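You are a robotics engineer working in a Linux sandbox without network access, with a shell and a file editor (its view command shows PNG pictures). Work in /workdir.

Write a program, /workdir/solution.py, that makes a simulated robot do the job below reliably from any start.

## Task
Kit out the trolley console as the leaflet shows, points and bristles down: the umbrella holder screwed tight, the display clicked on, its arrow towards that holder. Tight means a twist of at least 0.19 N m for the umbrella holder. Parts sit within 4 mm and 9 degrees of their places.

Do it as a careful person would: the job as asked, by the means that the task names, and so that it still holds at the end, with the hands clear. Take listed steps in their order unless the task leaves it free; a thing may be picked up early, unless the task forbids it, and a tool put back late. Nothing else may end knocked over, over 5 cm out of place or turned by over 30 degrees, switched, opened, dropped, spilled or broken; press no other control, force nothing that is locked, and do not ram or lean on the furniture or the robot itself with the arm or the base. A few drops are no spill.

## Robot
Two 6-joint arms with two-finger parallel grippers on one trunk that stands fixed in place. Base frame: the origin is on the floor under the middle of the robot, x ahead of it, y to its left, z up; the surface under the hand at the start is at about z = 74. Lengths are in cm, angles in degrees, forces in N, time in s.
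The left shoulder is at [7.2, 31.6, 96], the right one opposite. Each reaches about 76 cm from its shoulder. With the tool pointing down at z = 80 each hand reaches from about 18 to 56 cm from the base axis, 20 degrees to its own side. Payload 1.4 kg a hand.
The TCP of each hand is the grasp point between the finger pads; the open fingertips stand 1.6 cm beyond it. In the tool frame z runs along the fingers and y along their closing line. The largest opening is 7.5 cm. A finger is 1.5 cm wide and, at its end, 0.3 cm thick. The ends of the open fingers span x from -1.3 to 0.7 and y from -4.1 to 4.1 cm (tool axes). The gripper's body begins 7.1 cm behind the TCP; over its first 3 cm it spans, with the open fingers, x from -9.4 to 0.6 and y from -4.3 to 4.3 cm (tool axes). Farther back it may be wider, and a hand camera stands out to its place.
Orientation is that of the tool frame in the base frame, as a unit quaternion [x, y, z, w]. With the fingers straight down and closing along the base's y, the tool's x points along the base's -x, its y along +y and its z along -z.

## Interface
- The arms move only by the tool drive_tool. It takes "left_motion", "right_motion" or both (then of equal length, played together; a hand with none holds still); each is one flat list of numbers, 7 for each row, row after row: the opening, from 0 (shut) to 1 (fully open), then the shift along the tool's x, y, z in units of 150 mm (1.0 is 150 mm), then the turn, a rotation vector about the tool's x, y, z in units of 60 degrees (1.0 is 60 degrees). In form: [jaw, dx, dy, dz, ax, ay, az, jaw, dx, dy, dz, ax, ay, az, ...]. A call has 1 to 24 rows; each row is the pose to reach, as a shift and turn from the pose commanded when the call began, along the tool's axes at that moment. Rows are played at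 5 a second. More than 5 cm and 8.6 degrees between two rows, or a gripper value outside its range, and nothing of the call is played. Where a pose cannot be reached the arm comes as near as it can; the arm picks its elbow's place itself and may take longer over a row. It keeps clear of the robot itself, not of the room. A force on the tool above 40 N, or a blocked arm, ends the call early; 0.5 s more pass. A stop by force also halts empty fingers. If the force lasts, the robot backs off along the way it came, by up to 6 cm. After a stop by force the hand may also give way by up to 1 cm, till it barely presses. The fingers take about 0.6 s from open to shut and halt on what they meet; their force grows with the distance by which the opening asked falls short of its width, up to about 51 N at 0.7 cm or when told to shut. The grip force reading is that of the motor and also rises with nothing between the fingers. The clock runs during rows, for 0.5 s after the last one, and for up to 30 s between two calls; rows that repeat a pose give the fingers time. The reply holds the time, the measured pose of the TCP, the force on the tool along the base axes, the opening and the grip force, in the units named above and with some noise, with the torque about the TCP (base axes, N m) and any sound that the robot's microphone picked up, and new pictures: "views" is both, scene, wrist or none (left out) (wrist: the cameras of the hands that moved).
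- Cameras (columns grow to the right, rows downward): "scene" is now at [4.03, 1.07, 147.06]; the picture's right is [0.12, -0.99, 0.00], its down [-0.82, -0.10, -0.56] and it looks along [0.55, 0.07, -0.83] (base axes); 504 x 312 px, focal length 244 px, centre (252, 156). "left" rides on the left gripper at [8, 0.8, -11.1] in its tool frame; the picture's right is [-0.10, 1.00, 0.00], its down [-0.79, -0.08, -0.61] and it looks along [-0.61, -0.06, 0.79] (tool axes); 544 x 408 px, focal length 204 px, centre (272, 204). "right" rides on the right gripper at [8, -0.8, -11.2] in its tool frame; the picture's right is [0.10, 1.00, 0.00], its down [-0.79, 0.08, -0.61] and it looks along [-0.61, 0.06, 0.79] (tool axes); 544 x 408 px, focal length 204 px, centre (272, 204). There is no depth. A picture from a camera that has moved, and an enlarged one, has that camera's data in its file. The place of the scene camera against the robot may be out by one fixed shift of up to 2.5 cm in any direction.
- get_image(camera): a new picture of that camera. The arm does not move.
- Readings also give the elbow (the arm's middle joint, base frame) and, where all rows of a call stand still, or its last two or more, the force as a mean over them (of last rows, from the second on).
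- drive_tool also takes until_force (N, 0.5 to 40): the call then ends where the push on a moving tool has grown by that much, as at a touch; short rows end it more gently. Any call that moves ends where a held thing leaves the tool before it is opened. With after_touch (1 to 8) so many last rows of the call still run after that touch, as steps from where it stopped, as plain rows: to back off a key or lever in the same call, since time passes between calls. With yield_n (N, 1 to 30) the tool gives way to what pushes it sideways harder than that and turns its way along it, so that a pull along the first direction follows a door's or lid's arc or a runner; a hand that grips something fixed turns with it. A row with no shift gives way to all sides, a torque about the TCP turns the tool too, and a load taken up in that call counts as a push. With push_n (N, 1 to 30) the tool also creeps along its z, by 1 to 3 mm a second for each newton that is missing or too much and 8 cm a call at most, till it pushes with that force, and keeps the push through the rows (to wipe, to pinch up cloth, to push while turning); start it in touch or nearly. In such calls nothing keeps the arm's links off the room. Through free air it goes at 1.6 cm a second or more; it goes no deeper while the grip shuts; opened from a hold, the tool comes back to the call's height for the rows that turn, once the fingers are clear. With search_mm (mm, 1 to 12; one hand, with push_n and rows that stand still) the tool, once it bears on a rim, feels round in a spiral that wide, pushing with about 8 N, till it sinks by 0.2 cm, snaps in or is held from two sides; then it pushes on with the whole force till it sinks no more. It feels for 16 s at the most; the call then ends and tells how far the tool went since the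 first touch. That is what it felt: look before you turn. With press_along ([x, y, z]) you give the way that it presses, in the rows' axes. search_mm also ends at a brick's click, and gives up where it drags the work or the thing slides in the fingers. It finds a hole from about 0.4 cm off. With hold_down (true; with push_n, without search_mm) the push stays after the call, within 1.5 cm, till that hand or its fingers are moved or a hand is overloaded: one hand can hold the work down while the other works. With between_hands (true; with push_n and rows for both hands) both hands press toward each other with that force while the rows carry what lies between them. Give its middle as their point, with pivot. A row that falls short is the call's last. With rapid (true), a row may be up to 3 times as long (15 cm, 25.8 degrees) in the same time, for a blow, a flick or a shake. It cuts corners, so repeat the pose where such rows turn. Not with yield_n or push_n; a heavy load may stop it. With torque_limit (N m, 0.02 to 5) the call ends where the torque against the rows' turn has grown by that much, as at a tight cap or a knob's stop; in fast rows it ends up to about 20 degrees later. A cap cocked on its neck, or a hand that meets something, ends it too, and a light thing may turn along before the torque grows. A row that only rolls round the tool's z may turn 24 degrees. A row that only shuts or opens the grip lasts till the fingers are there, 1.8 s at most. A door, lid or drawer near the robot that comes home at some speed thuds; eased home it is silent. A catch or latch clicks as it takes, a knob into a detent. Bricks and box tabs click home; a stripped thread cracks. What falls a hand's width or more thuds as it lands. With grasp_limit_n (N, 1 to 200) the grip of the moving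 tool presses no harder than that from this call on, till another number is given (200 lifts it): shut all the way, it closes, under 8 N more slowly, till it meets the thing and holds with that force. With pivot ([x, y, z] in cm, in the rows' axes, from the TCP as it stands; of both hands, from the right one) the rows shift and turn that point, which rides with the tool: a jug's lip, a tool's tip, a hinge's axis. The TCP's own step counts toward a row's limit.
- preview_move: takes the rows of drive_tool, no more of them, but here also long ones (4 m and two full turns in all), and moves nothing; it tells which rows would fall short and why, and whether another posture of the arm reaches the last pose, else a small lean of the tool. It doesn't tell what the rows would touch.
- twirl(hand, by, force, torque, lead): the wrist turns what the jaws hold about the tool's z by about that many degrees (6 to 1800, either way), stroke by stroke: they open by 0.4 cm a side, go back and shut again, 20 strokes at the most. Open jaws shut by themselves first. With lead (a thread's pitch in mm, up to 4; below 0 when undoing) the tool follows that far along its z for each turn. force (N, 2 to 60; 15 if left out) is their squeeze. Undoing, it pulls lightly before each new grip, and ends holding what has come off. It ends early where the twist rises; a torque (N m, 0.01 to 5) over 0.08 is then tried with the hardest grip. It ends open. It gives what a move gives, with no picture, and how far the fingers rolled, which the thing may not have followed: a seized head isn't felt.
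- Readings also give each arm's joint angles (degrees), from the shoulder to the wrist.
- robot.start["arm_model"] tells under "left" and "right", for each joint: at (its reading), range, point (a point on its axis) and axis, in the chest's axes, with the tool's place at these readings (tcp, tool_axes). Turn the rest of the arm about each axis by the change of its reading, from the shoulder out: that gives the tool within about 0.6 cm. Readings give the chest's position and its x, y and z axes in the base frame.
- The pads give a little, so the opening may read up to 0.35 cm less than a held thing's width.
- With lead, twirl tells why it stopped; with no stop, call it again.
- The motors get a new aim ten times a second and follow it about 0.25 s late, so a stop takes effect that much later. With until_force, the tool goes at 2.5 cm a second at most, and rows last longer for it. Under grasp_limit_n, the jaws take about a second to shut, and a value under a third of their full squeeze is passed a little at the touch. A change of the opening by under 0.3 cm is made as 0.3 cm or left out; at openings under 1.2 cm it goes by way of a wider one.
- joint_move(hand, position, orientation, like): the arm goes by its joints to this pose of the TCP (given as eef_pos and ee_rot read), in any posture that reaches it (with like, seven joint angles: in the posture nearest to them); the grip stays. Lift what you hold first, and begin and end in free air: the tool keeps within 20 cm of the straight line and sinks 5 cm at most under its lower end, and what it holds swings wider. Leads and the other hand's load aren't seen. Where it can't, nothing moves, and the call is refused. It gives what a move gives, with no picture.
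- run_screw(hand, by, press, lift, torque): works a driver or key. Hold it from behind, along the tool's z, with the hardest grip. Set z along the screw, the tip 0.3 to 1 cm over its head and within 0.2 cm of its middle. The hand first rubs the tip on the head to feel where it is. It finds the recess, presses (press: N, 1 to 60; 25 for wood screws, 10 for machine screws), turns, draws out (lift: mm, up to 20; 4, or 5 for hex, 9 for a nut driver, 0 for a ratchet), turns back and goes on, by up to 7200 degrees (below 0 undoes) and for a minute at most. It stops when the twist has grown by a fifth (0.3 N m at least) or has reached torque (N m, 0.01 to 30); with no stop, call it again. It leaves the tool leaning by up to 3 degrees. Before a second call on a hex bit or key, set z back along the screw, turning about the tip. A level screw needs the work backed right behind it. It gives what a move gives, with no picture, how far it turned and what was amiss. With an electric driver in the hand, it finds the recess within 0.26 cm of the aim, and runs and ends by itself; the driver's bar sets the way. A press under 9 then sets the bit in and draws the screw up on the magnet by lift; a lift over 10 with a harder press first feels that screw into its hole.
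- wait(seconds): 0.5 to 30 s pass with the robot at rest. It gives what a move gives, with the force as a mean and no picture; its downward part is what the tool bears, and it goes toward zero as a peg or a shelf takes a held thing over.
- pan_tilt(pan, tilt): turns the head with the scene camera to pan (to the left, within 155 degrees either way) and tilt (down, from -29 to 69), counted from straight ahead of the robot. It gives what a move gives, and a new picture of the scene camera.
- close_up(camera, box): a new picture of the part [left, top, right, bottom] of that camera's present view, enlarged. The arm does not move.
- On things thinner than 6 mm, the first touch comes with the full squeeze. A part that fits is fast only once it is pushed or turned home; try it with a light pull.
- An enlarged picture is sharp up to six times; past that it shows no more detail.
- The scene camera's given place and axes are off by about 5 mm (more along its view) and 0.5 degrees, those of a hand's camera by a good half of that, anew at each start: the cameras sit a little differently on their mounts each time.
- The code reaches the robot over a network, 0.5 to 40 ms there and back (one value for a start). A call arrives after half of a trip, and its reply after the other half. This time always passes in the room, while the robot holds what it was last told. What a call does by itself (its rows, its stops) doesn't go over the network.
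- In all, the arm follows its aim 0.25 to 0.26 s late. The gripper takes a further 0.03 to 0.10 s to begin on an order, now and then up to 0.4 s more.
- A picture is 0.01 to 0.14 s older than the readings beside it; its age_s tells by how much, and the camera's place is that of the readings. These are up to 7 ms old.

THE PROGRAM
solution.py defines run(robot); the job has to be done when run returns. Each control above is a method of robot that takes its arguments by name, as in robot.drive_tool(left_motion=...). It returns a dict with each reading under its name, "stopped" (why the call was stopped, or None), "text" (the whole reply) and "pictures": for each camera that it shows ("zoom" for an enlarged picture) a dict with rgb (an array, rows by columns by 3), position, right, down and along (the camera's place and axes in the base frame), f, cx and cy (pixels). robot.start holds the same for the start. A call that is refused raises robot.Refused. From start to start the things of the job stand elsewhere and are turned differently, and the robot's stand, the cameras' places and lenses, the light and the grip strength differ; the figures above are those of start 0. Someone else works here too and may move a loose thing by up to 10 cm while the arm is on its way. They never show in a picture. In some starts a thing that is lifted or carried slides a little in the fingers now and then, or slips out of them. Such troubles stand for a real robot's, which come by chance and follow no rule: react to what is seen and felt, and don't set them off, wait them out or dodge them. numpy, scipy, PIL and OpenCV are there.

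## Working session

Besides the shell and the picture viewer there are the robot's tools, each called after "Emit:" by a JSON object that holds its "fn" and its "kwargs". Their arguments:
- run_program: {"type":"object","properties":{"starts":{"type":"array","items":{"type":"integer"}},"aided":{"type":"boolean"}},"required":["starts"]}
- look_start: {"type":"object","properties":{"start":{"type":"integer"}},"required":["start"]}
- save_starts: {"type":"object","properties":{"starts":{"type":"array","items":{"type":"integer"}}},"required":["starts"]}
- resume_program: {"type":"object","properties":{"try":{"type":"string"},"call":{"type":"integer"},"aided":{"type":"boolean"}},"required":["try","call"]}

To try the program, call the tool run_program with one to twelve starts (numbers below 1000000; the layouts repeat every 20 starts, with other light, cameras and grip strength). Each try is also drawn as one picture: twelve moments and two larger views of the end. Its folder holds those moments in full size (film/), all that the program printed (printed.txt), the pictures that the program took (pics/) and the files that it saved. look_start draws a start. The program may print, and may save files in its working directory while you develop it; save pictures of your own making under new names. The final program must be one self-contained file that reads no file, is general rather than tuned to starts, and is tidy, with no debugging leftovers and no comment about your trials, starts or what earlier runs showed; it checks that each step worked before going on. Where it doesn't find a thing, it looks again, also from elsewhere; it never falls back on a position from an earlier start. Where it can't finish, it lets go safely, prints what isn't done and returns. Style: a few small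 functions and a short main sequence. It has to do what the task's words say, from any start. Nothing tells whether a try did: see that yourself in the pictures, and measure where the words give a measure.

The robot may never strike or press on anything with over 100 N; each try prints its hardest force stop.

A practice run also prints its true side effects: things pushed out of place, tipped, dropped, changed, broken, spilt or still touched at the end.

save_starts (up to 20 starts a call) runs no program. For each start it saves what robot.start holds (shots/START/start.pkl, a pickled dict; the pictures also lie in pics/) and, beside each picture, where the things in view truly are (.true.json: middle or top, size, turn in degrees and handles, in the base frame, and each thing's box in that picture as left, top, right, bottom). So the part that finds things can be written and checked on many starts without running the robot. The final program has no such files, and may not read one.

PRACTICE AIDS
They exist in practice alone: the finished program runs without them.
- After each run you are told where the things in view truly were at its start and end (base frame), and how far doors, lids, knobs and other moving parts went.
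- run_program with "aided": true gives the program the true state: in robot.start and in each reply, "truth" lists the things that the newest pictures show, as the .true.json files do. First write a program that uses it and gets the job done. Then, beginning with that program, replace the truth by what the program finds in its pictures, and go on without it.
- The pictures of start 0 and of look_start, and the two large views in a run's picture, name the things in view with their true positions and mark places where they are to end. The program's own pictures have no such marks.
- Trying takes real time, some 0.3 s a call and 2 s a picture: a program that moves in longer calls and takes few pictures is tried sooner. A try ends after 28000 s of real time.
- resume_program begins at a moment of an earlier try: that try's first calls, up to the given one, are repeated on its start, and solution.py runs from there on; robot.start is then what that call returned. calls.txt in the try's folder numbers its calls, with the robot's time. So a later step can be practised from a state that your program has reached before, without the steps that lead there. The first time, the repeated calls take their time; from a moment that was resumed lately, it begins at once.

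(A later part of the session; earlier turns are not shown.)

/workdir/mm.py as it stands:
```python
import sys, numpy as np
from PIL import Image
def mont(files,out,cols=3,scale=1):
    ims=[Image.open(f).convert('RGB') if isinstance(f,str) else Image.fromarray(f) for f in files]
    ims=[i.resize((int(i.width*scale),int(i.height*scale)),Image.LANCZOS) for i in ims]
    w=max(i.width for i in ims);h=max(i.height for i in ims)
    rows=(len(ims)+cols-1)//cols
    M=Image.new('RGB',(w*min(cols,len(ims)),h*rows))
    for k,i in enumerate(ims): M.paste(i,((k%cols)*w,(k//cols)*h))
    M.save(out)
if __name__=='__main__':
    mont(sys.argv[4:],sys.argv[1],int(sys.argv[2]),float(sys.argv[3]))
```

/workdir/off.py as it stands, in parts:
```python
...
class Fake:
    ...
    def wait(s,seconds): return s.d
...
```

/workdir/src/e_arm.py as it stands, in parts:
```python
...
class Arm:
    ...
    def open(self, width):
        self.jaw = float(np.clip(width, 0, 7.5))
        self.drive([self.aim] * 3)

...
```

View /workdir/runs/046_start180/film.png

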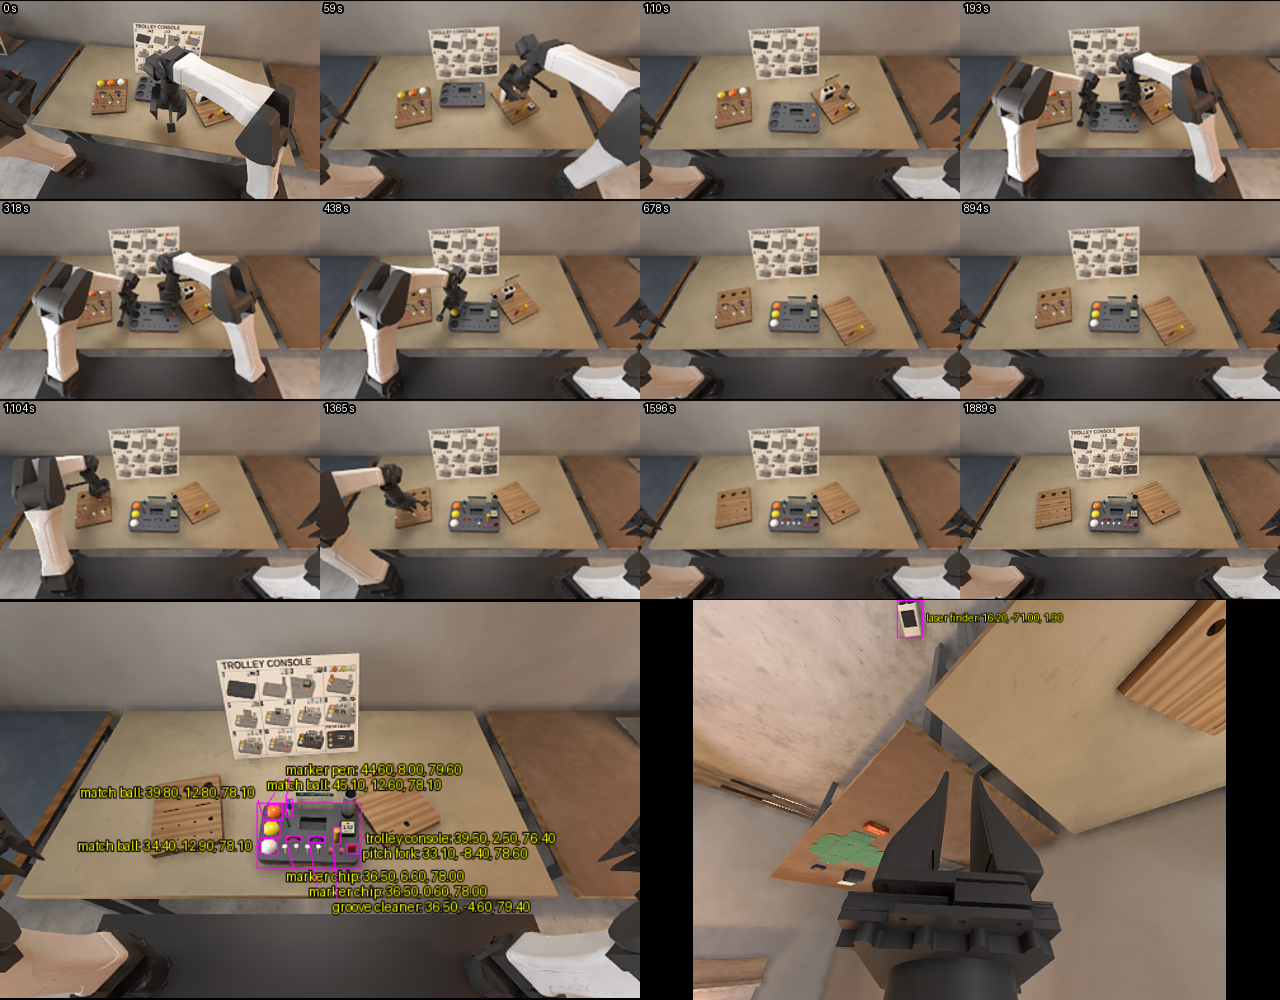

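View /workdir/runs/046_start186/film.png

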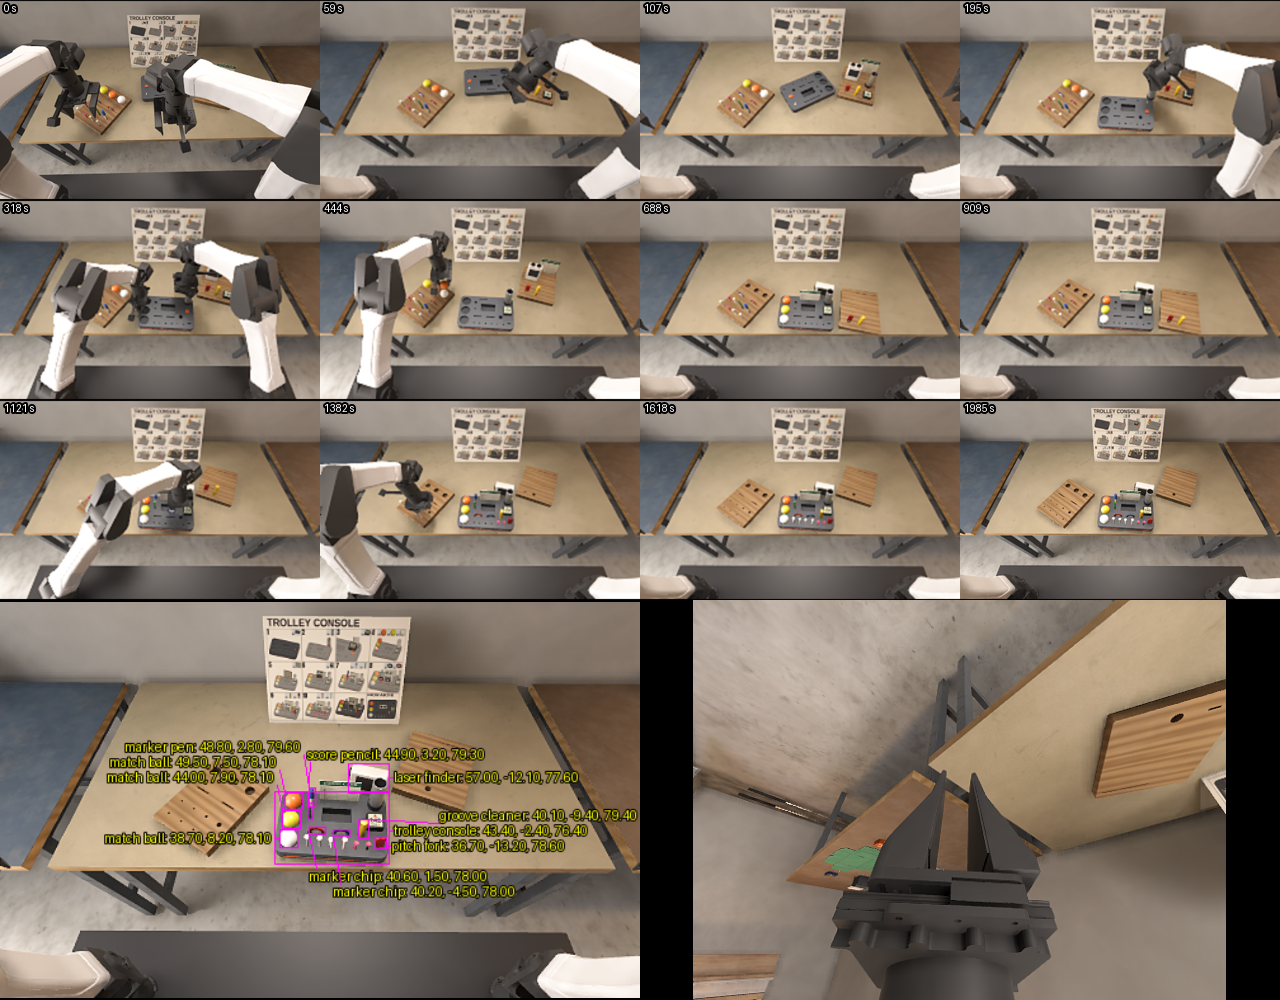

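```bash
cd /workdir && cat runs/046_start180/pics/200_*.json | head -c 600; echo; for s in 180 186; do echo == $s; awk '$2>500 && $2<690' runs/046_start$s/calls.txt | awk '{printf "%s:%s:%s ", $1,$2,substr($4,1,1)} END{print ""}'; done; grep -l "left the\|leaves\|slipped" runs/*/printed.txt | head -40
```

```text
== 180
313:500.7:d 314:501.4:d 315:502.4:d 316:503.3:d 317:504.3:d 318:505.0:d 319:505.9:d 320:506.9:d 321:507.9:d 322:509.1:d 323:509.8:d 324:510.8:d 325:512.1:d 326:513.0:d 327:517.0:d 328:517.0:c 329:517.3:c 330:517.5:c 331:523.3:d 332:528.6:d 333:531.4:d 334:531.4:g 335:532.7:d 336:534.6:d 337:534.6:g 338:535.5:d 339:535.5:g 340:537.0:d 341:537.1:c 342:537.2:c 343:538.9:d 344:539.0:c 345:543.4:d 346:543.4:g 347:544.4:d 348:544.4:c 349:544.7:c 350:545.9:d 351:545.9:c 352:546.1:c 353:547.1:d 354:548.2:d 355:549.1:d 356:550.0:d 357:551.0:d 358:551.9:d 359:552.9:d 360:554.2:d 361:555.5:d 362:556.5:d 363:556.5:c 364:556.8:c 365:561.3:d 366:561.3:g 367:562.5:d 368:564.3:d 369:564.3:g 370:565.8:d 371:565.8:c 372:565.9:c 373:567.7:d 374:567.7:c 375:570.4:d 376:571.1:d 377:572.3:d 378:573.2:d 379:578.6:d 380:583.9:d 381:586.1:d 382:586.1:c 383:586.4:c 384:586.5:c 385:586.7:c 386:587.0:c 387:587.2:c 388:594.3:c 389:594.5:c 390:594.5:c 391:594.7:c 392:594.8:c 393:594.9:c 394:595.0:c 395:601.8:c 396:601.9:c 397:602.0:c 398:602.1:c 399:602.2:c 400:602.3:c 401:602.5:c 402:609.7:c 403:609.8:c 404:609.9:c 405:610.0:c 406:610.1:c 407:610.2:c 408:610.4:c 409:617.5:c 410:617.6:c 411:617.7:c 412:617.8:c 413:618.0:c 414:618.1:c 415:618.2:c 416:624.8:c 417:624.9:c 418:625.0:c 419:625.1:c 420:625.2:c 421:625.3:c 422:625.4:c 423:630.6:c 424:630.7:c 425:630.8:c 426:630.9:c 427:631.0:c 428:631.1:c 429:631.1:c 430:636.5:c 431:636.6:c 432:636.7:c 433:636.8:c 434:636.9:c 435:637.0:c 436:637.0:c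 437:637.2:c 438:637.4:c 439:637.5:c 440:637.8:c 441:637.9:c 442:643.1:c 443:643.2:c 444:643.3:c 445:643.4:c 446:643.5:c 447:643.6:c 448:643.7:c 449:648.8:c 450:648.9:c 451:649.0:c 452:649.1:c 453:649.2:c 454:649.3:c 455:649.4:c 456:655.0:c 457:655.1:c 458:655.2:c 459:655.3:c 460:655.3:c 461:655.4:c 462:655.5:c 463:661.1:c 464:661.1:c 465:661.2:c 466:661.3:c 467:661.4:c 468:661.5:c 469:661.6:c 470:666.8:c 471:666.8:c 472:666.9:c 473:667.0:c 474:667.1:c 475:667.2:c 476:667.3:c 477:672.7:c 478:672.8:c 479:672.9:c 480:673.0:c 481:673.1:c 482:673.2:c 483:673.3:c 484:678.5:c 485:678.5:c 486:678.6:c 487:678.7:c 488:678.8:c 489:678.9:c 490:679.0:c 491:679.2:c 492:679.3:c 493:679.5:c 494:679.8:c 495:679.9:c 496:685.0:c 497:685.1:c 498:685.2:c 499:685.2:c 500:685.3:c 501:685.4:c 502:685.5:c 
== 186
289:500.4:d 290:501.9:d 291:502.0:g 292:503.4:d 293:503.5:c 294:503.6:c 295:505.3:d 296:505.4:c 297:510.8:d 298:510.9:g 299:511.8:d 300:511.8:c 301:512.0:c 302:513.4:d 303:513.4:c 304:513.6:c 305:514.8:d 306:515.7:d 307:516.7:d 308:517.6:d 309:518.4:d 310:519.7:d 311:521.1:d 312:521.8:d 313:521.9:c 314:522.1:c 315:527.9:d 316:530.2:d 317:539.5:d 318:540.4:d 319:540.5:g 320:541.6:d 321:543.4:d 322:543.4:g 323:544.9:d 324:545.8:d 325:546.5:d 326:547.3:d 327:548.1:d 328:548.8:d 329:549.5:d 330:550.5:d 331:551.4:d 332:552.6:d 333:553.5:d 334:554.7:d 335:555.8:d 336:556.9:d 337:558.1:d 338:559.6:d 339:560.4:d 340:561.3:d 341:562.7:d 342:563.6:d 343:568.0:d 344:568.0:c 345:568.3:c 346:568.6:c 347:574.1:d 348:579.0:d 349:579.1:g 350:580.3:d 351:582.2:d 352:582.3:g 353:583.2:d 354:583.2:g 355:584.7:d 356:584.7:c 357:584.9:c 358:586.7:d 359:586.7:c 360:591.5:d 361:591.6:g 362:592.5:d 363:592.5:c 364:592.8:c 365:594.1:d 366:594.1:c 367:594.4:c 368:595.4:d 369:596.4:d 370:597.3:d 371:598.3:d 372:599.2:d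 373:600.2:d 374:601.1:d 375:602.3:d 376:603.8:d 377:604.7:d 378:604.8:c 379:605.0:c 380:609.2:d 381:609.2:g 382:610.4:d 383:612.2:d 384:612.2:g 385:613.7:d 386:613.7:c 387:613.9:c 388:615.6:d 389:615.7:c 390:618.2:d 391:619.0:d 392:620.1:d 393:621.1:d 394:626.5:d 395:631.4:d 396:631.5:c 397:631.8:c 398:631.9:c 399:632.1:c 400:632.5:c 401:632.6:c 402:639.4:c 403:639.5:c 404:639.7:c 405:639.8:c 406:639.9:c 407:640.1:c 408:640.2:c 409:646.0:c 410:646.1:c 411:646.2:c 412:646.4:c 413:646.5:c 414:646.6:c 415:646.7:c 416:652.0:c 417:652.1:c 418:652.2:c 419:652.4:c 420:652.5:c 421:652.6:c 422:652.7:c 423:657.9:c 424:658.0:c 425:658.1:c 426:658.2:c 427:658.3:c 428:658.4:c 429:658.5:c 430:663.7:c 431:663.8:c 432:663.9:c 433:664.0:c 434:664.1:c 435:664.2:c 436:664.3:c 437:669.5:c 438:669.6:c 439:669.7:c 440:669.8:c 441:669.9:c 442:670.0:c 443:670.1:c 444:675.6:c 445:675.7:c 446:675.8:c 447:675.9:c 448:676.0:c 449:676.1:c 450:676.2:c 451:676.4:c 452:676.5:c 453:676.7:c 454:677.0:c 455:677.1:c 456:682.3:c 457:682.5:c 458:682.5:c 459:682.6:c 460:682.7:c 461:682.8:c 462:682.9:c 463:688.1:c 464:688.2:c 465:688.3:c 466:688.4:c 467:688.5:c 468:688.6:c 469:688.8:c 
runs/021_start38/printed.txt
runs/029_start43/printed.txt
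runs/036_start55/printed.txt
runs/038_start84/printed.txtcat: 'runs/046_start180/pics/200_*.json': No such file or directory
```

```bash
cd /workdir && for f in runs/*/printed.txt; do awk -v f=$f '/^=====/{p=$0} /TEXT/ && !/force on the tool|torque|twist|snap|click|out of reach/{print f, p, "::", substr($0,1,230)}' $f; done | cut -c1-330 | tail -40
```

```text
runs/024_start30/printed.txt ===== short tee 1 call 746 clock 558.60 ::    TEXT 1139 stops so far: 1
runs/024_start30/printed.txt ===== short tee 1 call 746 clock 558.60 ::    TEXT 1140 stops so far: 1
runs/024_start30/printed.txt ===== short tee 1 call 746 clock 558.60 ::    TEXT 1141 stops so far: 1
runs/024_start30/printed.txt ===== short tee 1 call 746 clock 558.60 ::    TEXT 1142 stops so far: 1
runs/024_start30/printed.txt ===== short tee 1 call 746 clock 558.60 ::    TEXT 1143 stops so far: 1
runs/024_start30/printed.txt ===== long tee 1 call 1146 clock 964.30 ::    TEXT 1147 stops so far: 1
runs/024_start30/printed.txt ===== long tee 1 call 1146 clock 964.30 ::    TEXT 1148 stops so far: 1
runs/024_start30/printed.txt ===== long tee 1 call 1146 clock 964.30 ::    TEXT 1150 stops so far: 1
runs/024_start30/printed.txt ===== long tee 1 call 1146 clock 964.30 ::    TEXT 1154 stops so far: 2, the hardest at 48 N
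runs/024_start30/printed.txt ===== long tee 1 call 1146 clock 964.30 ::    TEXT 1155 stops so far: 2, the hardest at 48 N
runs/024_start30/printed.txt ===== long tee 1 call 1146 clock 964.30 ::    TEXT 1156 stops so far: 2, the hardest at 48 N
runs/024_start30/printed.txt ===== long tee 1 call 1146 clock 964.30 ::    TEXT 1157 stops so far: 2, the hardest at 48 N
runs/024_start30/printed.txt ===== long tee 1 call 1146 clock 964.30 ::    TEXT 1161 stops so far: 2, the hardest at 48 N
runs/024_start30/printed.txt ===== long tee 1 call 1146 clock 964.30 ::    TEXT 1162 stops so far: 2, the hardest at 48 N
runs/024_start30/printed.txt ===== long tee 1 call 1146 clock 964.30 ::    TEXT 1163 stops so far: 2, the hardest at 48 N
runs/024_start30/printed.txt ===== long tee 1 call 1146 clock 964.30 ::    TEXT 1165 stops so far: 2, the hardest at 48 N
runs/024_start30/printed.txt ===== long tee 1 call 1146 clock 964.30 ::    TEXT 1167 stops so far: 2, the hardest at 48 N
runs/024_start30/printed.txt ===== long tee 1 call 1146 clock 964.30 ::    TEXT 1169 stops so far: 2, the hardest at 48 N
runs/024_start30/printed.txt ===== long tee 1 call 1146 clock 964.30 ::    TEXT 1171 stops so far: 2, the hardest at 48 N
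runs/024_start30/printed.txt ===== long tee 1 call 1146 clock 964.30 ::    TEXT 1173 stops so far: 2, the hardest at 48 N
runs/024_start30/printed.txt ===== long tee 1 call 1146 clock 964.30 ::    TEXT 1174 stops so far: 2, the hardest at 48 N
runs/024_start30/printed.txt ===== long tee 1 call 1146 clock 964.30 ::    TEXT 1176 stops so far: 2, the hardest at 48 N
runs/024_start30/printed.txt ===== long tee 1 call 1146 clock 964.30 ::    TEXT 1179 stops so far: 2, the hardest at 48 N
runs/024_start30/printed.txt ===== long tee 1 call 1146 clock 964.30 ::    TEXT 1181 stops so far: 2, the hardest at 48 N
runs/024_start30/printed.txt ===== long tee 1 call 1146 clock 964.30 ::    TEXT 1182 heard: thud | stops so far: 2, the hardest at 48 N
runs/024_start30/printed.txt ===== long tee 1 call 1146 clock 964.30 ::    TEXT 1183 stops so far: 2, the hardest at 48 N
runs/024_start30/printed.txt ===== long tee 1 call 1146 clock 964.30 ::    TEXT 1185 stops so far: 2, the hardest at 48 N
runs/024_start30/printed.txt ===== long tee 1 call 1146 clock 964.30 ::    TEXT 1186 stops so far: 2, the hardest at 48 N
runs/024_start30/printed.txt ===== long tee 1 call 1146 clock 964.30 ::    TEXT 1187 stops so far: 2, the hardest at 48 N
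runs/024_start30/printed.txt ===== long tee 1 call 1146 clock 964.30 ::    TEXT 1188 stops so far: 2, the hardest at 48 N
runs/024_start30/printed.txt ===== long tee 1 call 1146 clock 964.30 ::    TEXT 1189 stops so far: 2, the hardest at 48 N
runs/024_start30/printed.txt ===== long tee 1 call 1146 clock 964.30 ::    TEXT 1190 stops so far: 2, the hardest at 48 N
runs/024_start34/printed.txt ===== score pencil call 212 clock 262.70 ::    TEXT 225 heard: thud
runs/024_start34/printed.txt ===== groove cleaner call 298 clock 367.80 ::    TEXT 315 heard: thud
runs/024_start34/printed.txt ===== short tee 1 call 370 clock 449.40 ::    TEXT 384 heard: thud
runs/029_start43/printed.txt ===== short tee 1 call 611 clock 783.30 ::    TEXT 794 stopped in row 5 (left hand): the held thing left the tool; the commanded pose is now the measured one
runs/036_start55/printed.txt ===== laser finder call 413 clock 568.20 ::    TEXT 430 stopped in row 5 (right hand): the held thing left the tool; the commanded pose is now the measured one
runs/036_start55/printed.txt ===== score card call 1014 clock 1254.00 ::    TEXT 1041 heard: thud, thud, thud, thud
runs/038_start84/printed.txt ===== display call 195 clock 363.40 ::    TEXT 206 heard: thud | stopped in row 8 (right hand): the held thing left the tool; the commanded pose is now the measured one
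runs/041_start121/printed.txt ===== blue chip call 693 clock 857.20 ::    TEXT 705 heard: thud
```

```bash
cd /workdir && grep -H "held thing left" runs/*/printed.txt | cut -c1-170; grep -B14 -A8 "TEXT 430" runs/036_start55/printed.txt | cut -c1-170; grep -H SLID runs/03[6-9]*/printed.txt runs/04*/printed.txt | cut -c1-150 | tail -20; ls runs/046_start180/pics | sort -n | sed -n 300,306p; cat runs/046_start180/pics/$(ls runs/046_start180/pics | sort -n | grep json | sed -n 150p)
```

```text
runs/021_start38/printed.txt:   TEXT 194 stopped in row 1 (right hand): the held thing left the tool; the commanded pose is now the measured one
runs/029_start43/printed.txt:   TEXT 794 stopped in row 5 (left hand): the held thing left the tool; the commanded pose is now the measured one
runs/036_start55/printed.txt:   TEXT 430 stopped in row 5 (right hand): the held thing left the tool; the commanded pose is now the measured one
runs/038_start84/printed.txt:   TEXT 206 heard: thud | stopped in row 8 (right hand): the held thing left the tool; the commanded pose is now the measured one
 reach 4.20 [-0.06  0.03  0.07  0.01  0.18  0.1 ] [-3.5 -0.3  0.1]
  [119] look 0.64 381 [-0.02  0.38  0.41 -0.11 -0.35  0.06]
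 reach 0 [ 0.01 -0.34 -0.47  0.23  0.56 -0.01] [ 1.5 -0.2  0.8]
  [120] look 0.64 391 [-0.01 -0.06 -0.09 -0.12 -0.03 -0.14]
 reach 0 [0.12 0.16 0.19 0.19 0.26 0.15] [ 5.1  0.1 -0.3]
  [121] look 0.64 386 [ 0.05  0.01  0.09 -0.12  0.01  0.07]
 reach 0 [ 0.05  0.03 -0.07  0.23 -0.07 -0.32] [-2.5  0.4  0. ]
gripped 3.73 54.80
  [122] look 0.48 292 [-0.13 -0.06  0.12  0.05 -0.04 -0.  ]
  [123] laser finder 0.57 507 [ 0.01  0.13 -0.08  1.34  0.45 -0.51]
lifted 3.73 [ 1.3 -0.8 -5.1] [-0.13  0.14 -0.24]
  refind console 0.80 [48.81 -3.36] -94.55
hover 29.31 [ 29.67  62.45  43.91  66.12 -14.23 -53.94]
route 1 38.13 [3.5  3.5  3.5  3.41 3.5  3.5  3.1  3.5  3.5  2.51]
   TEXT 430 stopped in row 5 (right hand): the held thing left the tool; the commanded pose is now the measured one
Trouble: the arm was stopped on its way
route 1 159.23 [-0.79 -0.2   3.5   3.5   3.5   3.5   3.5   3.5   3.5   3.5 ]
  refind console 0.79 [48.81 -3.36] -94.56
  refind gear block 0.56 [ 48.29 -30.22] -91.95
  refind tee block 0.80 [56.34 26.51] -86.40
  [124] seated laser finder 0.18 322 [ 0.03  0.02  0.17 -1.45  0.5   0.4 ]
  [125] raised laser finder 0.18 325 [ 0.02 -0.01 -0.08  1.11  0.75  0.52]
  [126] raised laser finder 0.17 324 [-0.01 -0.02 -0.18  4.1  -0.95 -0.61]
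runs/042_start121/printed.txt:   SLID 0.54 0.87 [ 0.04 -0.31  0.55  0.31 -0.16  0.15]
runs/042_start121/printed.txt:   SLID 0.58 0.69 [-0.16  0.03  0.27 -0.2  -1.01  0.02]
runs/042_start121/printed.txt:   SLID 0.69 0.91 [-0.58  0.06 -0.08 -0.49 -5.21  0.09]
runs/042_start121/printed.txt:   SLID 0.11 0.20 [ 0.08 -0.04  0.02 -0.14 -1.89 -0.01]
runs/043_start127/printed.txt:   SLID 0.67 0.80 [ 0.19  0.02  0.13 -0.15  1.79 -0.05]
runs/043_start127/printed.txt:   SLID 0.79 0.88 [ 0.09  0.05  0.07 -1.96 -0.4   0.  ]
runs/043_start129/printed.txt:   SLID 0.50 0.81 [ 0.04  0.   -0.44  0.13  1.01  0.33]
runs/043_start129/printed.txt:   SLID 0.79 0.84 [-0.07  0.03 -0.01 -0.26  2.65  0.37]
runs/043_start129/printed.txt:   SLID 0.67 0.72 [ 0.23  0.01  0.19 -0.28  1.77 -0.04]
runs/043_start129/printed.txt:   SLID 0.70 0.77 [ 0.07 -0.    0.2  -0.22 -1.09  0.89]
runs/043_start131/printed.txt:   SLID 0.69 0.76 [ 0.2   0.01 -0.01 -0.05  2.07 -0.12]
runs/043_start132/printed.txt:   SLID 0.72 0.78 [ 0.06  0.01 -0.11  0.02 -2.43 -0.26]
runs/043_start134/printed.txt:   SLID 0.54 0.74 [ 0.08 -0.01  0.01 -0.26  4.19  0.02]
runs/043_start136/printed.txt:   SLID 0.74 0.81 [-0.12  0.04 -0.04  0.05  3.14 -0.02]
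runs/043_start136/printed.txt:   SLID 0.47 0.83 [ 0.23 -0.08 -0.97 -0.36  1.69 -0.36]
runs/043_start137/printed.txt:   SLID 0.62 0.80 [ 0.1  -0.04 -0.37  0.15  0.5   0.44]
runs/043_start143/printed.txt:   SLID 0.79 0.85 [ 0.   -0.01 -0.15 -0.12  0.02  0.01]
runs/043_start143/printed.txt:   SLID 0.73 0.86 [-0.04 -0.02  0.26 -0.47  0.79  0.55]
runs/043_start143/printed.txt:   SLID 0.65 0.88 [ 0.03  0.01 -0.31 -0.01 -0.45 -0.27]
runs/043_start143/printed.txt:   SLID 0.72 0.78 [ 0.13 -0.02  0.15  0.42  1.14  0.02]
459_zoom.png
460_zoom.json
460_zoom.png
461_zoom.json
461_zoom.png
462_zoom.json
462_zoom.png
{"position": [4.11, -0.01, 147.08], "right": [-0.001, -1.0, 0.0], "down": [-0.8287, 0.0008, -0.5597], "along": [0.5597, -0.0005, -0.8287], "f": 1324.1, "cx": 73.8, "cy": 232.8, "age_s": 0.039}
```

```bash
cd /workdir && cat > peek.py <<'E'
import cv2
def run(robot):
    print(robot.start["text"])
    for k in range(2):
        for cam in ("scene", "right"):
            r = robot.get_image(camera=cam) if cam != "scene" else robot.close_up(camera="scene", box=[150, 90, 450, 276])
            cv2.imwrite(f"p{k}{cam}.jpg", list(r["pictures"].values())[0]["rgb"][..., ::-1])
            print(cam, [t for t in r["truth"] if "finder" in t["name"]])
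        r = robot.wait(seconds=2)
        print(r["text"])
E
cp peek.py solution.py
```

```text
(no output)
```

Emit:
{"fn": "resume_program", "kwargs": {"try": "046_start180", "call": 375, "aided": true}}

```text
start 180: the program ran to its end; ended at 576 s after 6 calls; force stops 0; side effects: tc finder on the floor; picture: runs/047_start180/film.png
truly, at the start (base frame, cm): trolley console middle [54.5, 10.0, 76.4], turned -90.0 degrees; match ball middle [55.8, 34.0, 78.0], turned -166.0 degrees; match ball middle [52.8, 46.1, 78.0], turned -116.0 degrees; match ball middle [54.3, 40.0, 78.0], turned -66.0 degrees; long tee middle [36.4, 42.4, 77.9], turned -76.0 degrees; long tee middle [38.5, 33.9, 77.9], turned -76.0 degrees; long tee middle [39.5, 29.6, 77.9], turned -76.0 degrees; long tee middle [41.8, 39.2, 77.9], turned -76.0 degrees; short tee middle [37.4, 38.2, 77.1], turned -76.0 degrees; short tee middle [40.8, 43.5, 77.1], turned -76.0 degrees; score pencil middle [42.8, 35.0, 78.9], turned -76.0 degrees; marker pen middle [43.9, 30.7, 79.2], turned -76.0 degrees; marker chip middle [48.7, 34.1, 76.4], turned -76.0 degrees; marker chip middle [46.6, 42.9, 76.4], turned -76.0 degrees; pitch fork middle [39.9, -20.0, 78.2], turned -62.0 degrees; groove cleaner middle [42.2, -24.5, 78.9], turned -62.0 degrees
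truly, at the end (base frame, cm): trolley console middle [39.5, 2.6, 76.4], turned -92.0 degrees; match ball middle [34.4, 12.9, 78.1], turned -107.0 degrees; match ball middle [39.8, 12.8, 78.1], turned -72.0 degrees; match ball middle [45.1, 12.6, 78.1], turned -21.0 degrees; long tee middle [36.4, 42.4, 77.9], turned -76.0 degrees; long tee middle [38.5, 33.9, 77.9], turned -76.0 degrees; long tee middle [39.6, 29.6, 77.9], turned -76.0 degrees; short tee middle [40.8, 43.5, 77.1], turned -76.0 degrees; score pencil middle [42.8, 35.0, 78.9], turned -76.0 degrees; marker pen middle [43.9, 30.7, 79.2], turned -76.0 degrees; marker chip middle [48.7, 34.1, 76.4], turned -76.0 degrees; marker chip middle [46.6, 42.9, 76.4], turned -76.0 degrees; pitch fork middle [28.2, -25.5, 78.2], turned -65.0 degrees; groove cleaner middle [30.4, -29.9, 78.9], turned -62.0 degrees; laser finder middle [16.2, -71.0, 1.9], turned -128.0 degrees; score card middle [46.4, 1.0, 80.3], turned -92.0 degrees
 0.01, 0.01]
right_gripper_width: 0.0
right_grasp_force: 37.0
right_joint angles: [25.6, 5.7, 0.0, 101.6, 56.3, 85.2, -79.1]
right_elbow: [10.2, -27.99, 122.28]
right joints allow a turn about the tool's z of: [210.0, -30.0]
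chest position: [0.02, 0.02, 96.0]
chest axes: [[1.0, 0.0, 0.0], [0.0, 1.0, 0.0], [0.0, 0.0, 1.0]]
head pan, tilt: [-0.1, 56.0]
stopped in row 6 (right hand): the held thing left the tool; the commanded pose is now the measured one
scene []
right [{'name': 'laser finder', 'centre': [9.2, -18.5, 12.6], 'size': [7.2, 3.8, 10.2], 'yaw': -51.0, 'tilt': 29, 'foot_top_z': [6.2, 19.0]}]
clock: 573.0
left_eef_pos: [22.07, 49.63, 99.88]
left_ee_rot: [-0.413, 0.902, 0.038, 0.121]
left_force: [-0.5, 0.3, -0.4]
left_mean force: [-0.48, 0.16, 0.04]
left_moment: [0.04, -0.03, 0.0]
left_gripper_width: 5.17
left_grasp_force: 0.0
left_joint angles: [-52.0, -7.6, 0.0, 106.7, 66.5, 87.4, -2.4]
left_elbow: [5.09, 28.8, 122.2]
right_eef_pos: [39.64, -17.12, 97.17]
right_ee_rot: [0.786, -0.6, 0.028, -0.146]
right_force: [0.4, -0.3, 0.1]
right_mean force: [-0.72, -0.06, -0.18]
right_moment: [-0.02, 0.01, -0.01]
right_gripper_width: 0.0
right_grasp_force: 36.6
right_joint angles: [25.6, 5.7, 0.0, 101.6, 56.3, 85.2, -79.1]
right_elbow: [10.2, -27.99, 122.28]
chest position: [0.02, 0.02, 96.0]
chest axes: [[1.0, 0.0, 0.0], [0.0, 1.0, 0.0], [0.0, 0.0, 1.0]]
head pan, tilt: [-0.1, 56.0]
heard: thud, thud
scene [{'name': 'laser finder', 'centre': [16.2, -71.0, 1.9], 'size': [7.2, 3.8, 10.2], 'yaw': -128.0, 'tilt': 91, 'foot_top_z': [-0.2, 4.0]}]
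right [{'name': 'laser finder', 'centre': [16.2, -71.0, 1.9], 'size': [7.2, 3.8, 10.2], 'yaw': -128.0, 'tilt': 91, 'foot_top_z': [-0.2, 4.0]}]
clock: 575.6
left_eef_pos: [22.07, 49.63, 99.88]
left_ee_rot: [-0.413, 0.902, 0.038, 0.121]
left_force: [0.3, 0.5, 0.8]
left_mean force: [-0.32, 0.18, -0.09]
left_moment: [0.0, -0.06, 0.01]
left_gripper_width: 5.17
left_grasp_force: 0.0
left_joint angles: [-52.0, -7.6, 0.0, 106.7, 66.5, 87.4, -2.4]
left_elbow: [5.09, 28.8, 122.2]
right_eef_pos: [39.64, -17.12, 97.17]
right_ee_rot: [0.786, -0.6, 0.028, -0.146]
right_force: [0.2, 0.0, -0.8]
right_mean force: [-0.56, -0.23, -0.35]
right_moment: [-0.02, 0.01, 0.01]
right_gripper_width: 0.0
right_grasp_force: 36.7
right_joint angles: [25.6, 5.7, 0.0, 101.6, 56.3, 85.2, -79.1]
right_elbow: [10.2, -27.99, 122.28]
chest position: [0.02, 0.02, 96.0]
chest axes: [[1.0, 0.0, 0.0], [0.0, 1.0, 0.0], [0.0, 0.0, 1.0]]
head pan, tilt: [-0.1, 56.0]
```

Emit:
{"fn": "resume_program", "kwargs": {"try": "046_start186", "call": 390, "aided": true}}

```text
start 186: the program ran to its end; ended at 624 s after 6 calls; force stops 0; side effects: none; picture: runs/048_start186/film.png
truly, at the start (base frame, cm): trolley console middle [64.2, -3.8, 76.4], turned 95.0 degrees; match ball middle [53.9, 19.6, 78.0], turned 147.0 degrees; match ball middle [60.6, 30.0, 78.0], turned -163.0 degrees; match ball middle [57.2, 24.8, 78.0], turned -113.0 degrees; long tee middle [46.7, 39.5, 77.9], turned -123.0 degrees; long tee middle [42.0, 32.1, 77.9], turned -123.0 degrees; long tee middle [39.6, 28.4, 77.9], turned -123.0 degrees; long tee middle [48.1, 33.3, 77.9], turned -123.0 degrees; short tee middle [50.5, 37.0, 77.1], turned -123.0 degrees; score pencil middle [45.7, 29.8, 78.9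], turned -123.0 degrees; marker pen middle [43.3, 25.9, 79.2], turned -123.0 degrees; marker chip middle [49.1, 24.8, 76.4], turned -123.0 degrees; marker chip middle [54.0, 32.3, 76.4], turned -123.0 degrees; pitch fork middle [56.2, -24.5, 78.2], turned -108.0 degrees; groove cleaner middle [54.6, -29.2, 78.9], turned -108.0 degrees; laser finder middle [66.8, -29.2, 81.5], turned -108.0 degrees
truly, at the end (base frame, cm): trolley console middle [43.4, -2.4, 76.4], turned -94.0 degrees; match ball middle [38.7, 8.2, 78.1], turned -154.0 degrees; match ball middle [44.0, 7.9, 78.1], turned -105.0 degrees; match ball middle [49.5, 7.5, 78.1], turned 97.0 degrees; long tee middle [46.7, 39.5, 77.9], turned -123.0 degrees; long tee middle [42.0, 32.1, 77.9], turned -123.0 degrees; long tee middle [39.6, 28.4, 77.9], turned -123.0 degrees; long tee middle [48.1, 33.3, 77.9], turned -123.0 degrees; score pencil middle [45.7, 29.8, 78.9], turned -123.0 degrees; marker pen middle [43.3, 25.9, 79.2], turned -123.0 degrees; marker chip middle [49.1, 24.8, 76.4], turned -123.0 degrees; marker chip middle [54.0, 32.3, 76.4], turned -123.0 degrees; pitch fork middle [38.4, -22.7, 78.2], turned -101.0 degrees; groove cleaner middle [37.3, -27.6, 78.9], turned -101.0 degrees; laser finder middle [57.0, -12.1, 77.6], turned -2.0 degrees; score card middle [50.1, -4.3, 80.3], turned -94.0 degrees
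.1, -65.0]
right_elbow: [22.69, -26.3, 117.69]
right joints allow a turn about the tool's z of: [190.0, -50.0]
chest position: [0.01, -0.01, 96.01]
chest axes: [[1.0, 0.0, 0.0], [0.0, 1.0, 0.0], [0.0, 0.0, 1.0]]
head pan, tilt: [-0.1, 56.0]
stopped in row 6 (right hand): the held thing left the tool; the commanded pose is now the measured one
scene [{'name': 'laser finder', 'centre': [57.0, -12.1, 77.6], 'size': [7.2, 3.8, 10.2], 'yaw': -2.0, 'tilt': 90, 'foot_top_z': [74.0, 81.2]}]
right [{'name': 'laser finder', 'centre': [57.0, -12.1, 77.6], 'size': [7.2, 3.8, 10.2], 'yaw': -2.0, 'tilt': 90, 'foot_top_z': [74.0, 81.2]}]
clock: 620.9
left_eef_pos: [22.19, 50.23, 100.08]
left_ee_rot: [-0.412, 0.903, 0.044, 0.113]
left_force: [-0.5, 0.0, -0.4]
left_mean force: [0.15, 0.13, -0.06]
left_moment: [0.03, 0.04, -0.01]
left_gripper_width: 5.17
left_grasp_force: 0.1
left_joint angles: [-51.8, -5.9, 0.0, 104.6, 67.4, 88.6, -2.5]
left_elbow: [5.6, 29.4, 122.3]
right_eef_pos: [51.14, -21.49, 98.89]
right_ee_rot: [-0.626, 0.766, 0.015, 0.144]
right_force: [3.2, 1.2, 1.6]
right_mean force: [3.75, 0.9, 1.25]
right_moment: [0.03, 0.03, 0.04]
right_gripper_width: 0.0
right_grasp_force: 42.7
right_joint angles: [12.4, 34.9, 0.0, 56.5, 74.5, 81.1, -65.0]
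right_elbow: [22.69, -26.3, 117.69]
chest position: [0.01, -0.01, 96.01]
chest axes: [[1.0, 0.0, 0.0], [0.0, 1.0, 0.0], [0.0, 0.0, 1.0]]
head pan, tilt: [-0.1, 56.0]
scene [{'name': 'laser finder', 'centre': [57.0, -12.1, 77.6], 'size': [7.2, 3.8, 10.2], 'yaw': -2.0, 'tilt': 90, 'foot_top_z': [73.9, 81.2]}]
right [{'name': 'laser finder', 'centre': [57.0, -12.1, 77.6], 'size': [7.2, 3.8, 10.2], 'yaw': -2.0, 'tilt': 90, 'foot_top_z': [73.9, 81.2]}]
clock: 623.5
left_eef_pos: [22.19, 50.23, 100.08]
left_ee_rot: [-0.412, 0.903, 0.044, 0.113]
left_force: [-0.1, 0.3, 0.8]
left_mean force: [0.11, 0.25, -0.16]
left_moment: [0.01, 0.03, 0.0]
left_gripper_width: 5.17
left_grasp_force: 0.0
left_joint angles: [-51.8, -5.9, 0.0, 104.6, 67.4, 88.6, -2.5]
left_elbow: [5.6, 29.4, 122.3]
right_eef_pos: [51.14, -21.49, 98.89]
right_ee_rot: [-0.626, 0.766, 0.015, 0.144]
right_force: [3.6, 1.2, 1.8]
right_mean force: [3.78, 0.99, 1.33]
right_moment: [0.01, -0.01, 0.08]
right_gripper_width: 0.0
right_grasp_force: 41.3
right_joint angles: [12.4, 34.9, 0.0, 56.5, 74.5, 81.1, -65.0]
right_elbow: [22.69, -26.3, 117.69]
chest position: [0.01, -0.01, 96.01]
chest axes: [[1.0, 0.0, 0.0], [0.0, 1.0, 0.0], [0.0, 0.0, 1.0]]
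head pan, tilt: [-0.1, 56.0]
```

```bash
cd /workdir && cp final_v44.py solution.py; a=$(ls -d runs/04[7-9]_start180|tail -1); b=$(ls -d runs/04[7-9]_start186|tail -1); python3 mm.py /tmp/a.jpg 4 0.8 $a/p0scene.jpg $a/p0right.jpg $a/p1scene.jpg $a/p1right.jpg $b/p0scene.jpg $b/p0right.jpg $b/p1scene.jpg $b/p1right.jpg
```

```text
(no output)
```

View /tmp/a.jpg

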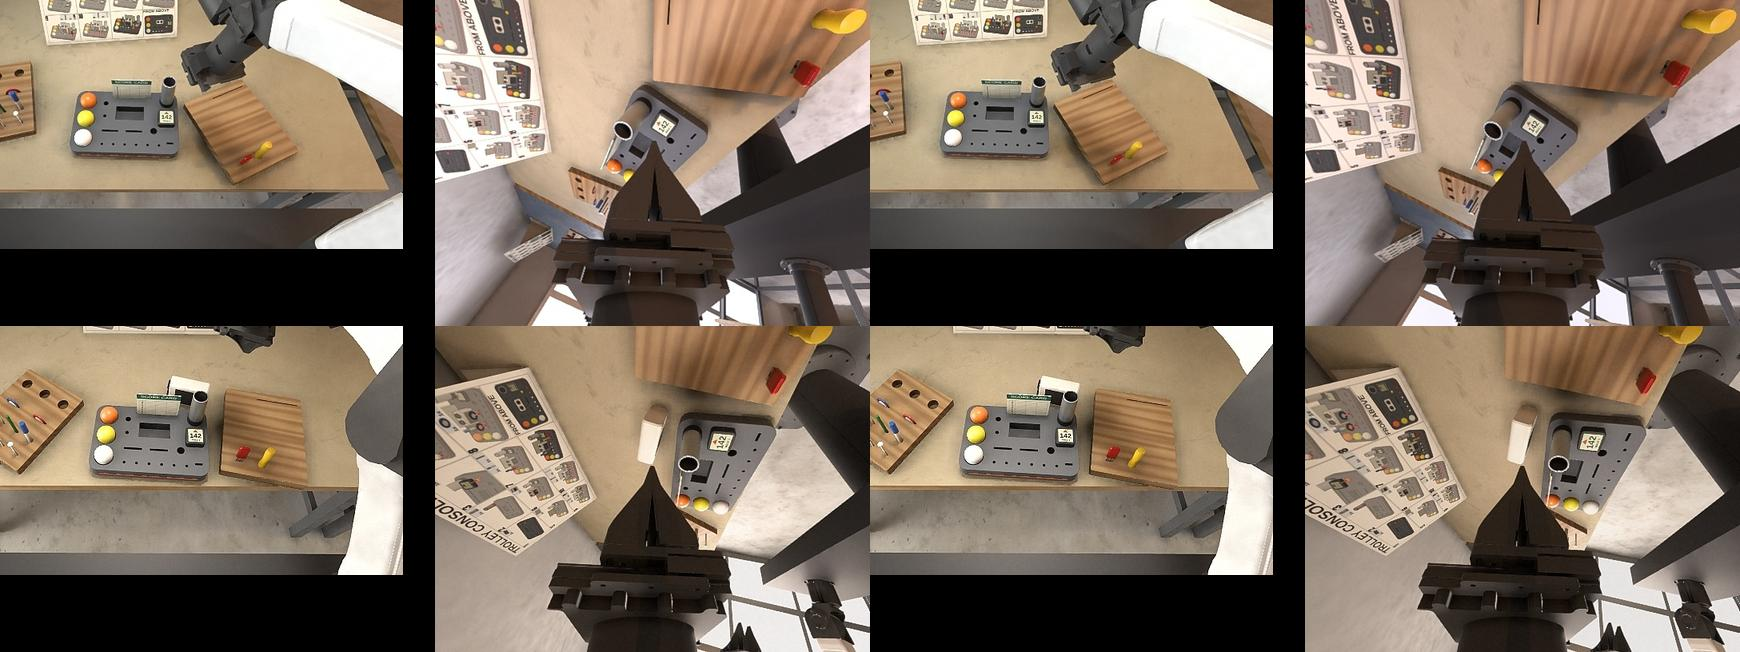

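```bash
cd /workdir && ls runs/046_start180/pics | grep -E "^3(69|7)" | grep png | tr '\n' ' '; ls runs/046_start186/pics | grep -E "^38" | grep png| tr '\n' ' '; python3 mm.py /tmp/a.jpg 3 1 runs/046_start180/pics/371_zoom.png runs/046_start180/pics/372_zoom.png runs/046_start180/pics/374_zoom.png runs/046_start186/pics/386_zoom.png runs/046_start186/pics/387_zoom.png runs/046_start186/pics/389_zoom.png; grep -h "TRUTH" runs/036_start55/printed.txt runs/038_start84/printed.txt | sort | uniq -c | head; grep -h "^laser finder heading" runs/04[23]*/printed.txt runs/039*/printed.txt | awk '{print $4,$6}' | sort | uniq -c
```

```text
372_right.png 375_right.png 377_right.png 379_zoom.png 383_zoom.png 384_zoom.png 385_zoom.png 388_right.png       1    TRUTH groove cleaner [25.4, 13.6, 13.3] 53.00 97
      2    TRUTH groove cleaner [25.5, 13.6, 13.3] 53.00 97
      1    TRUTH groove cleaner [25.6, 13.5, 13.3] 53.00 97
      1    TRUTH groove cleaner [25.6, 13.6, 13.3] 53.00 97
      1    TRUTH groove cleaner [25.7, 13.5, 13.3] 52.00 97
      2    TRUTH groove cleaner [25.8, 13.5, 13.3] 52.00 97
      1    TRUTH groove cleaner [25.9, 13.5, 13.3] 52.00 97
      1    TRUTH groove cleaner [26.0, 13.5, 13.3] 51.00 97
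      1    TRUTH groove cleaner [26.1, 13.5, 13.3] 51.00 97
      1    TRUTH groove cleaner [26.5, 13.5, 13.3] 49.00 97
     21 180 8.00Traceback (most recent call last):
  File "/workdir/mm.py", line 12, in <module>
    mont(sys.argv[4:],sys.argv[1],int(sys.argv[2]),float(sys.argv[3]))
    ~~~~^^^^^^^^^^^^^^^^^^^^^^^^^^^^^^^^^^^^^^^^^^^^^^^^^^^^^^^^^^^^^^
  File "/workdir/mm.py", line 4, in mont
    ims=[Image.open(f).convert('RGB') if isinstance(f,str) else Image.fromarray(f) for f in files]
         ~~~~~~~~~~^^^
    fp = builtins.open(filename, "rb")
FileNotFoundError: [Errno 2] No such file or directory: 'runs/046_start180/pics/371_zoom.png'
```

View /tmp/a.jpg

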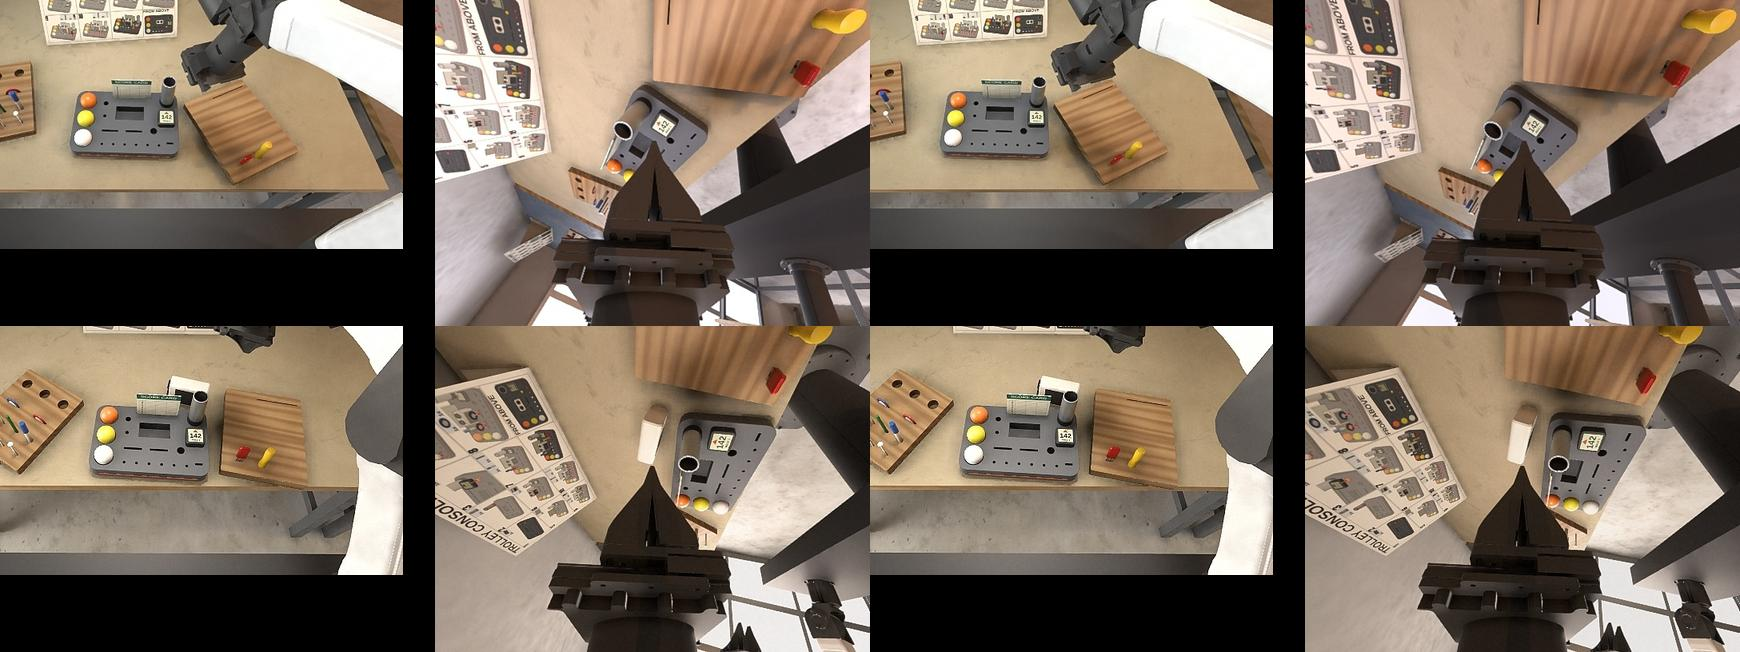

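```bash
cd /workdir && cat > cp_.py <<'E'
# picture files for call numbers
import sys,glob,os
d=sys.argv[1]
calls=[int(l.split()[0]) for l in open(d+'/calls.txt') if l.split()[3] in('close_up','get_image','pan_tilt')]
fs=sorted([f for f in glob.glob(d+'/pics/*.png') if not os.path.basename(f).startswith('000')],key=lambda f:int(os.path.basename(f).split('_')[0]))
print(*[fs[calls.index(int(c))] for c in sys.argv[2:]])
E
rm /tmp/a.jpg; python3 mm.py /tmp/a.jpg 3 1 $(python3 cp_.py runs/046_start180 371 372 374) $(python3 cp_.py runs/046_start186 386 387 389)
```

```text
(no output)
```

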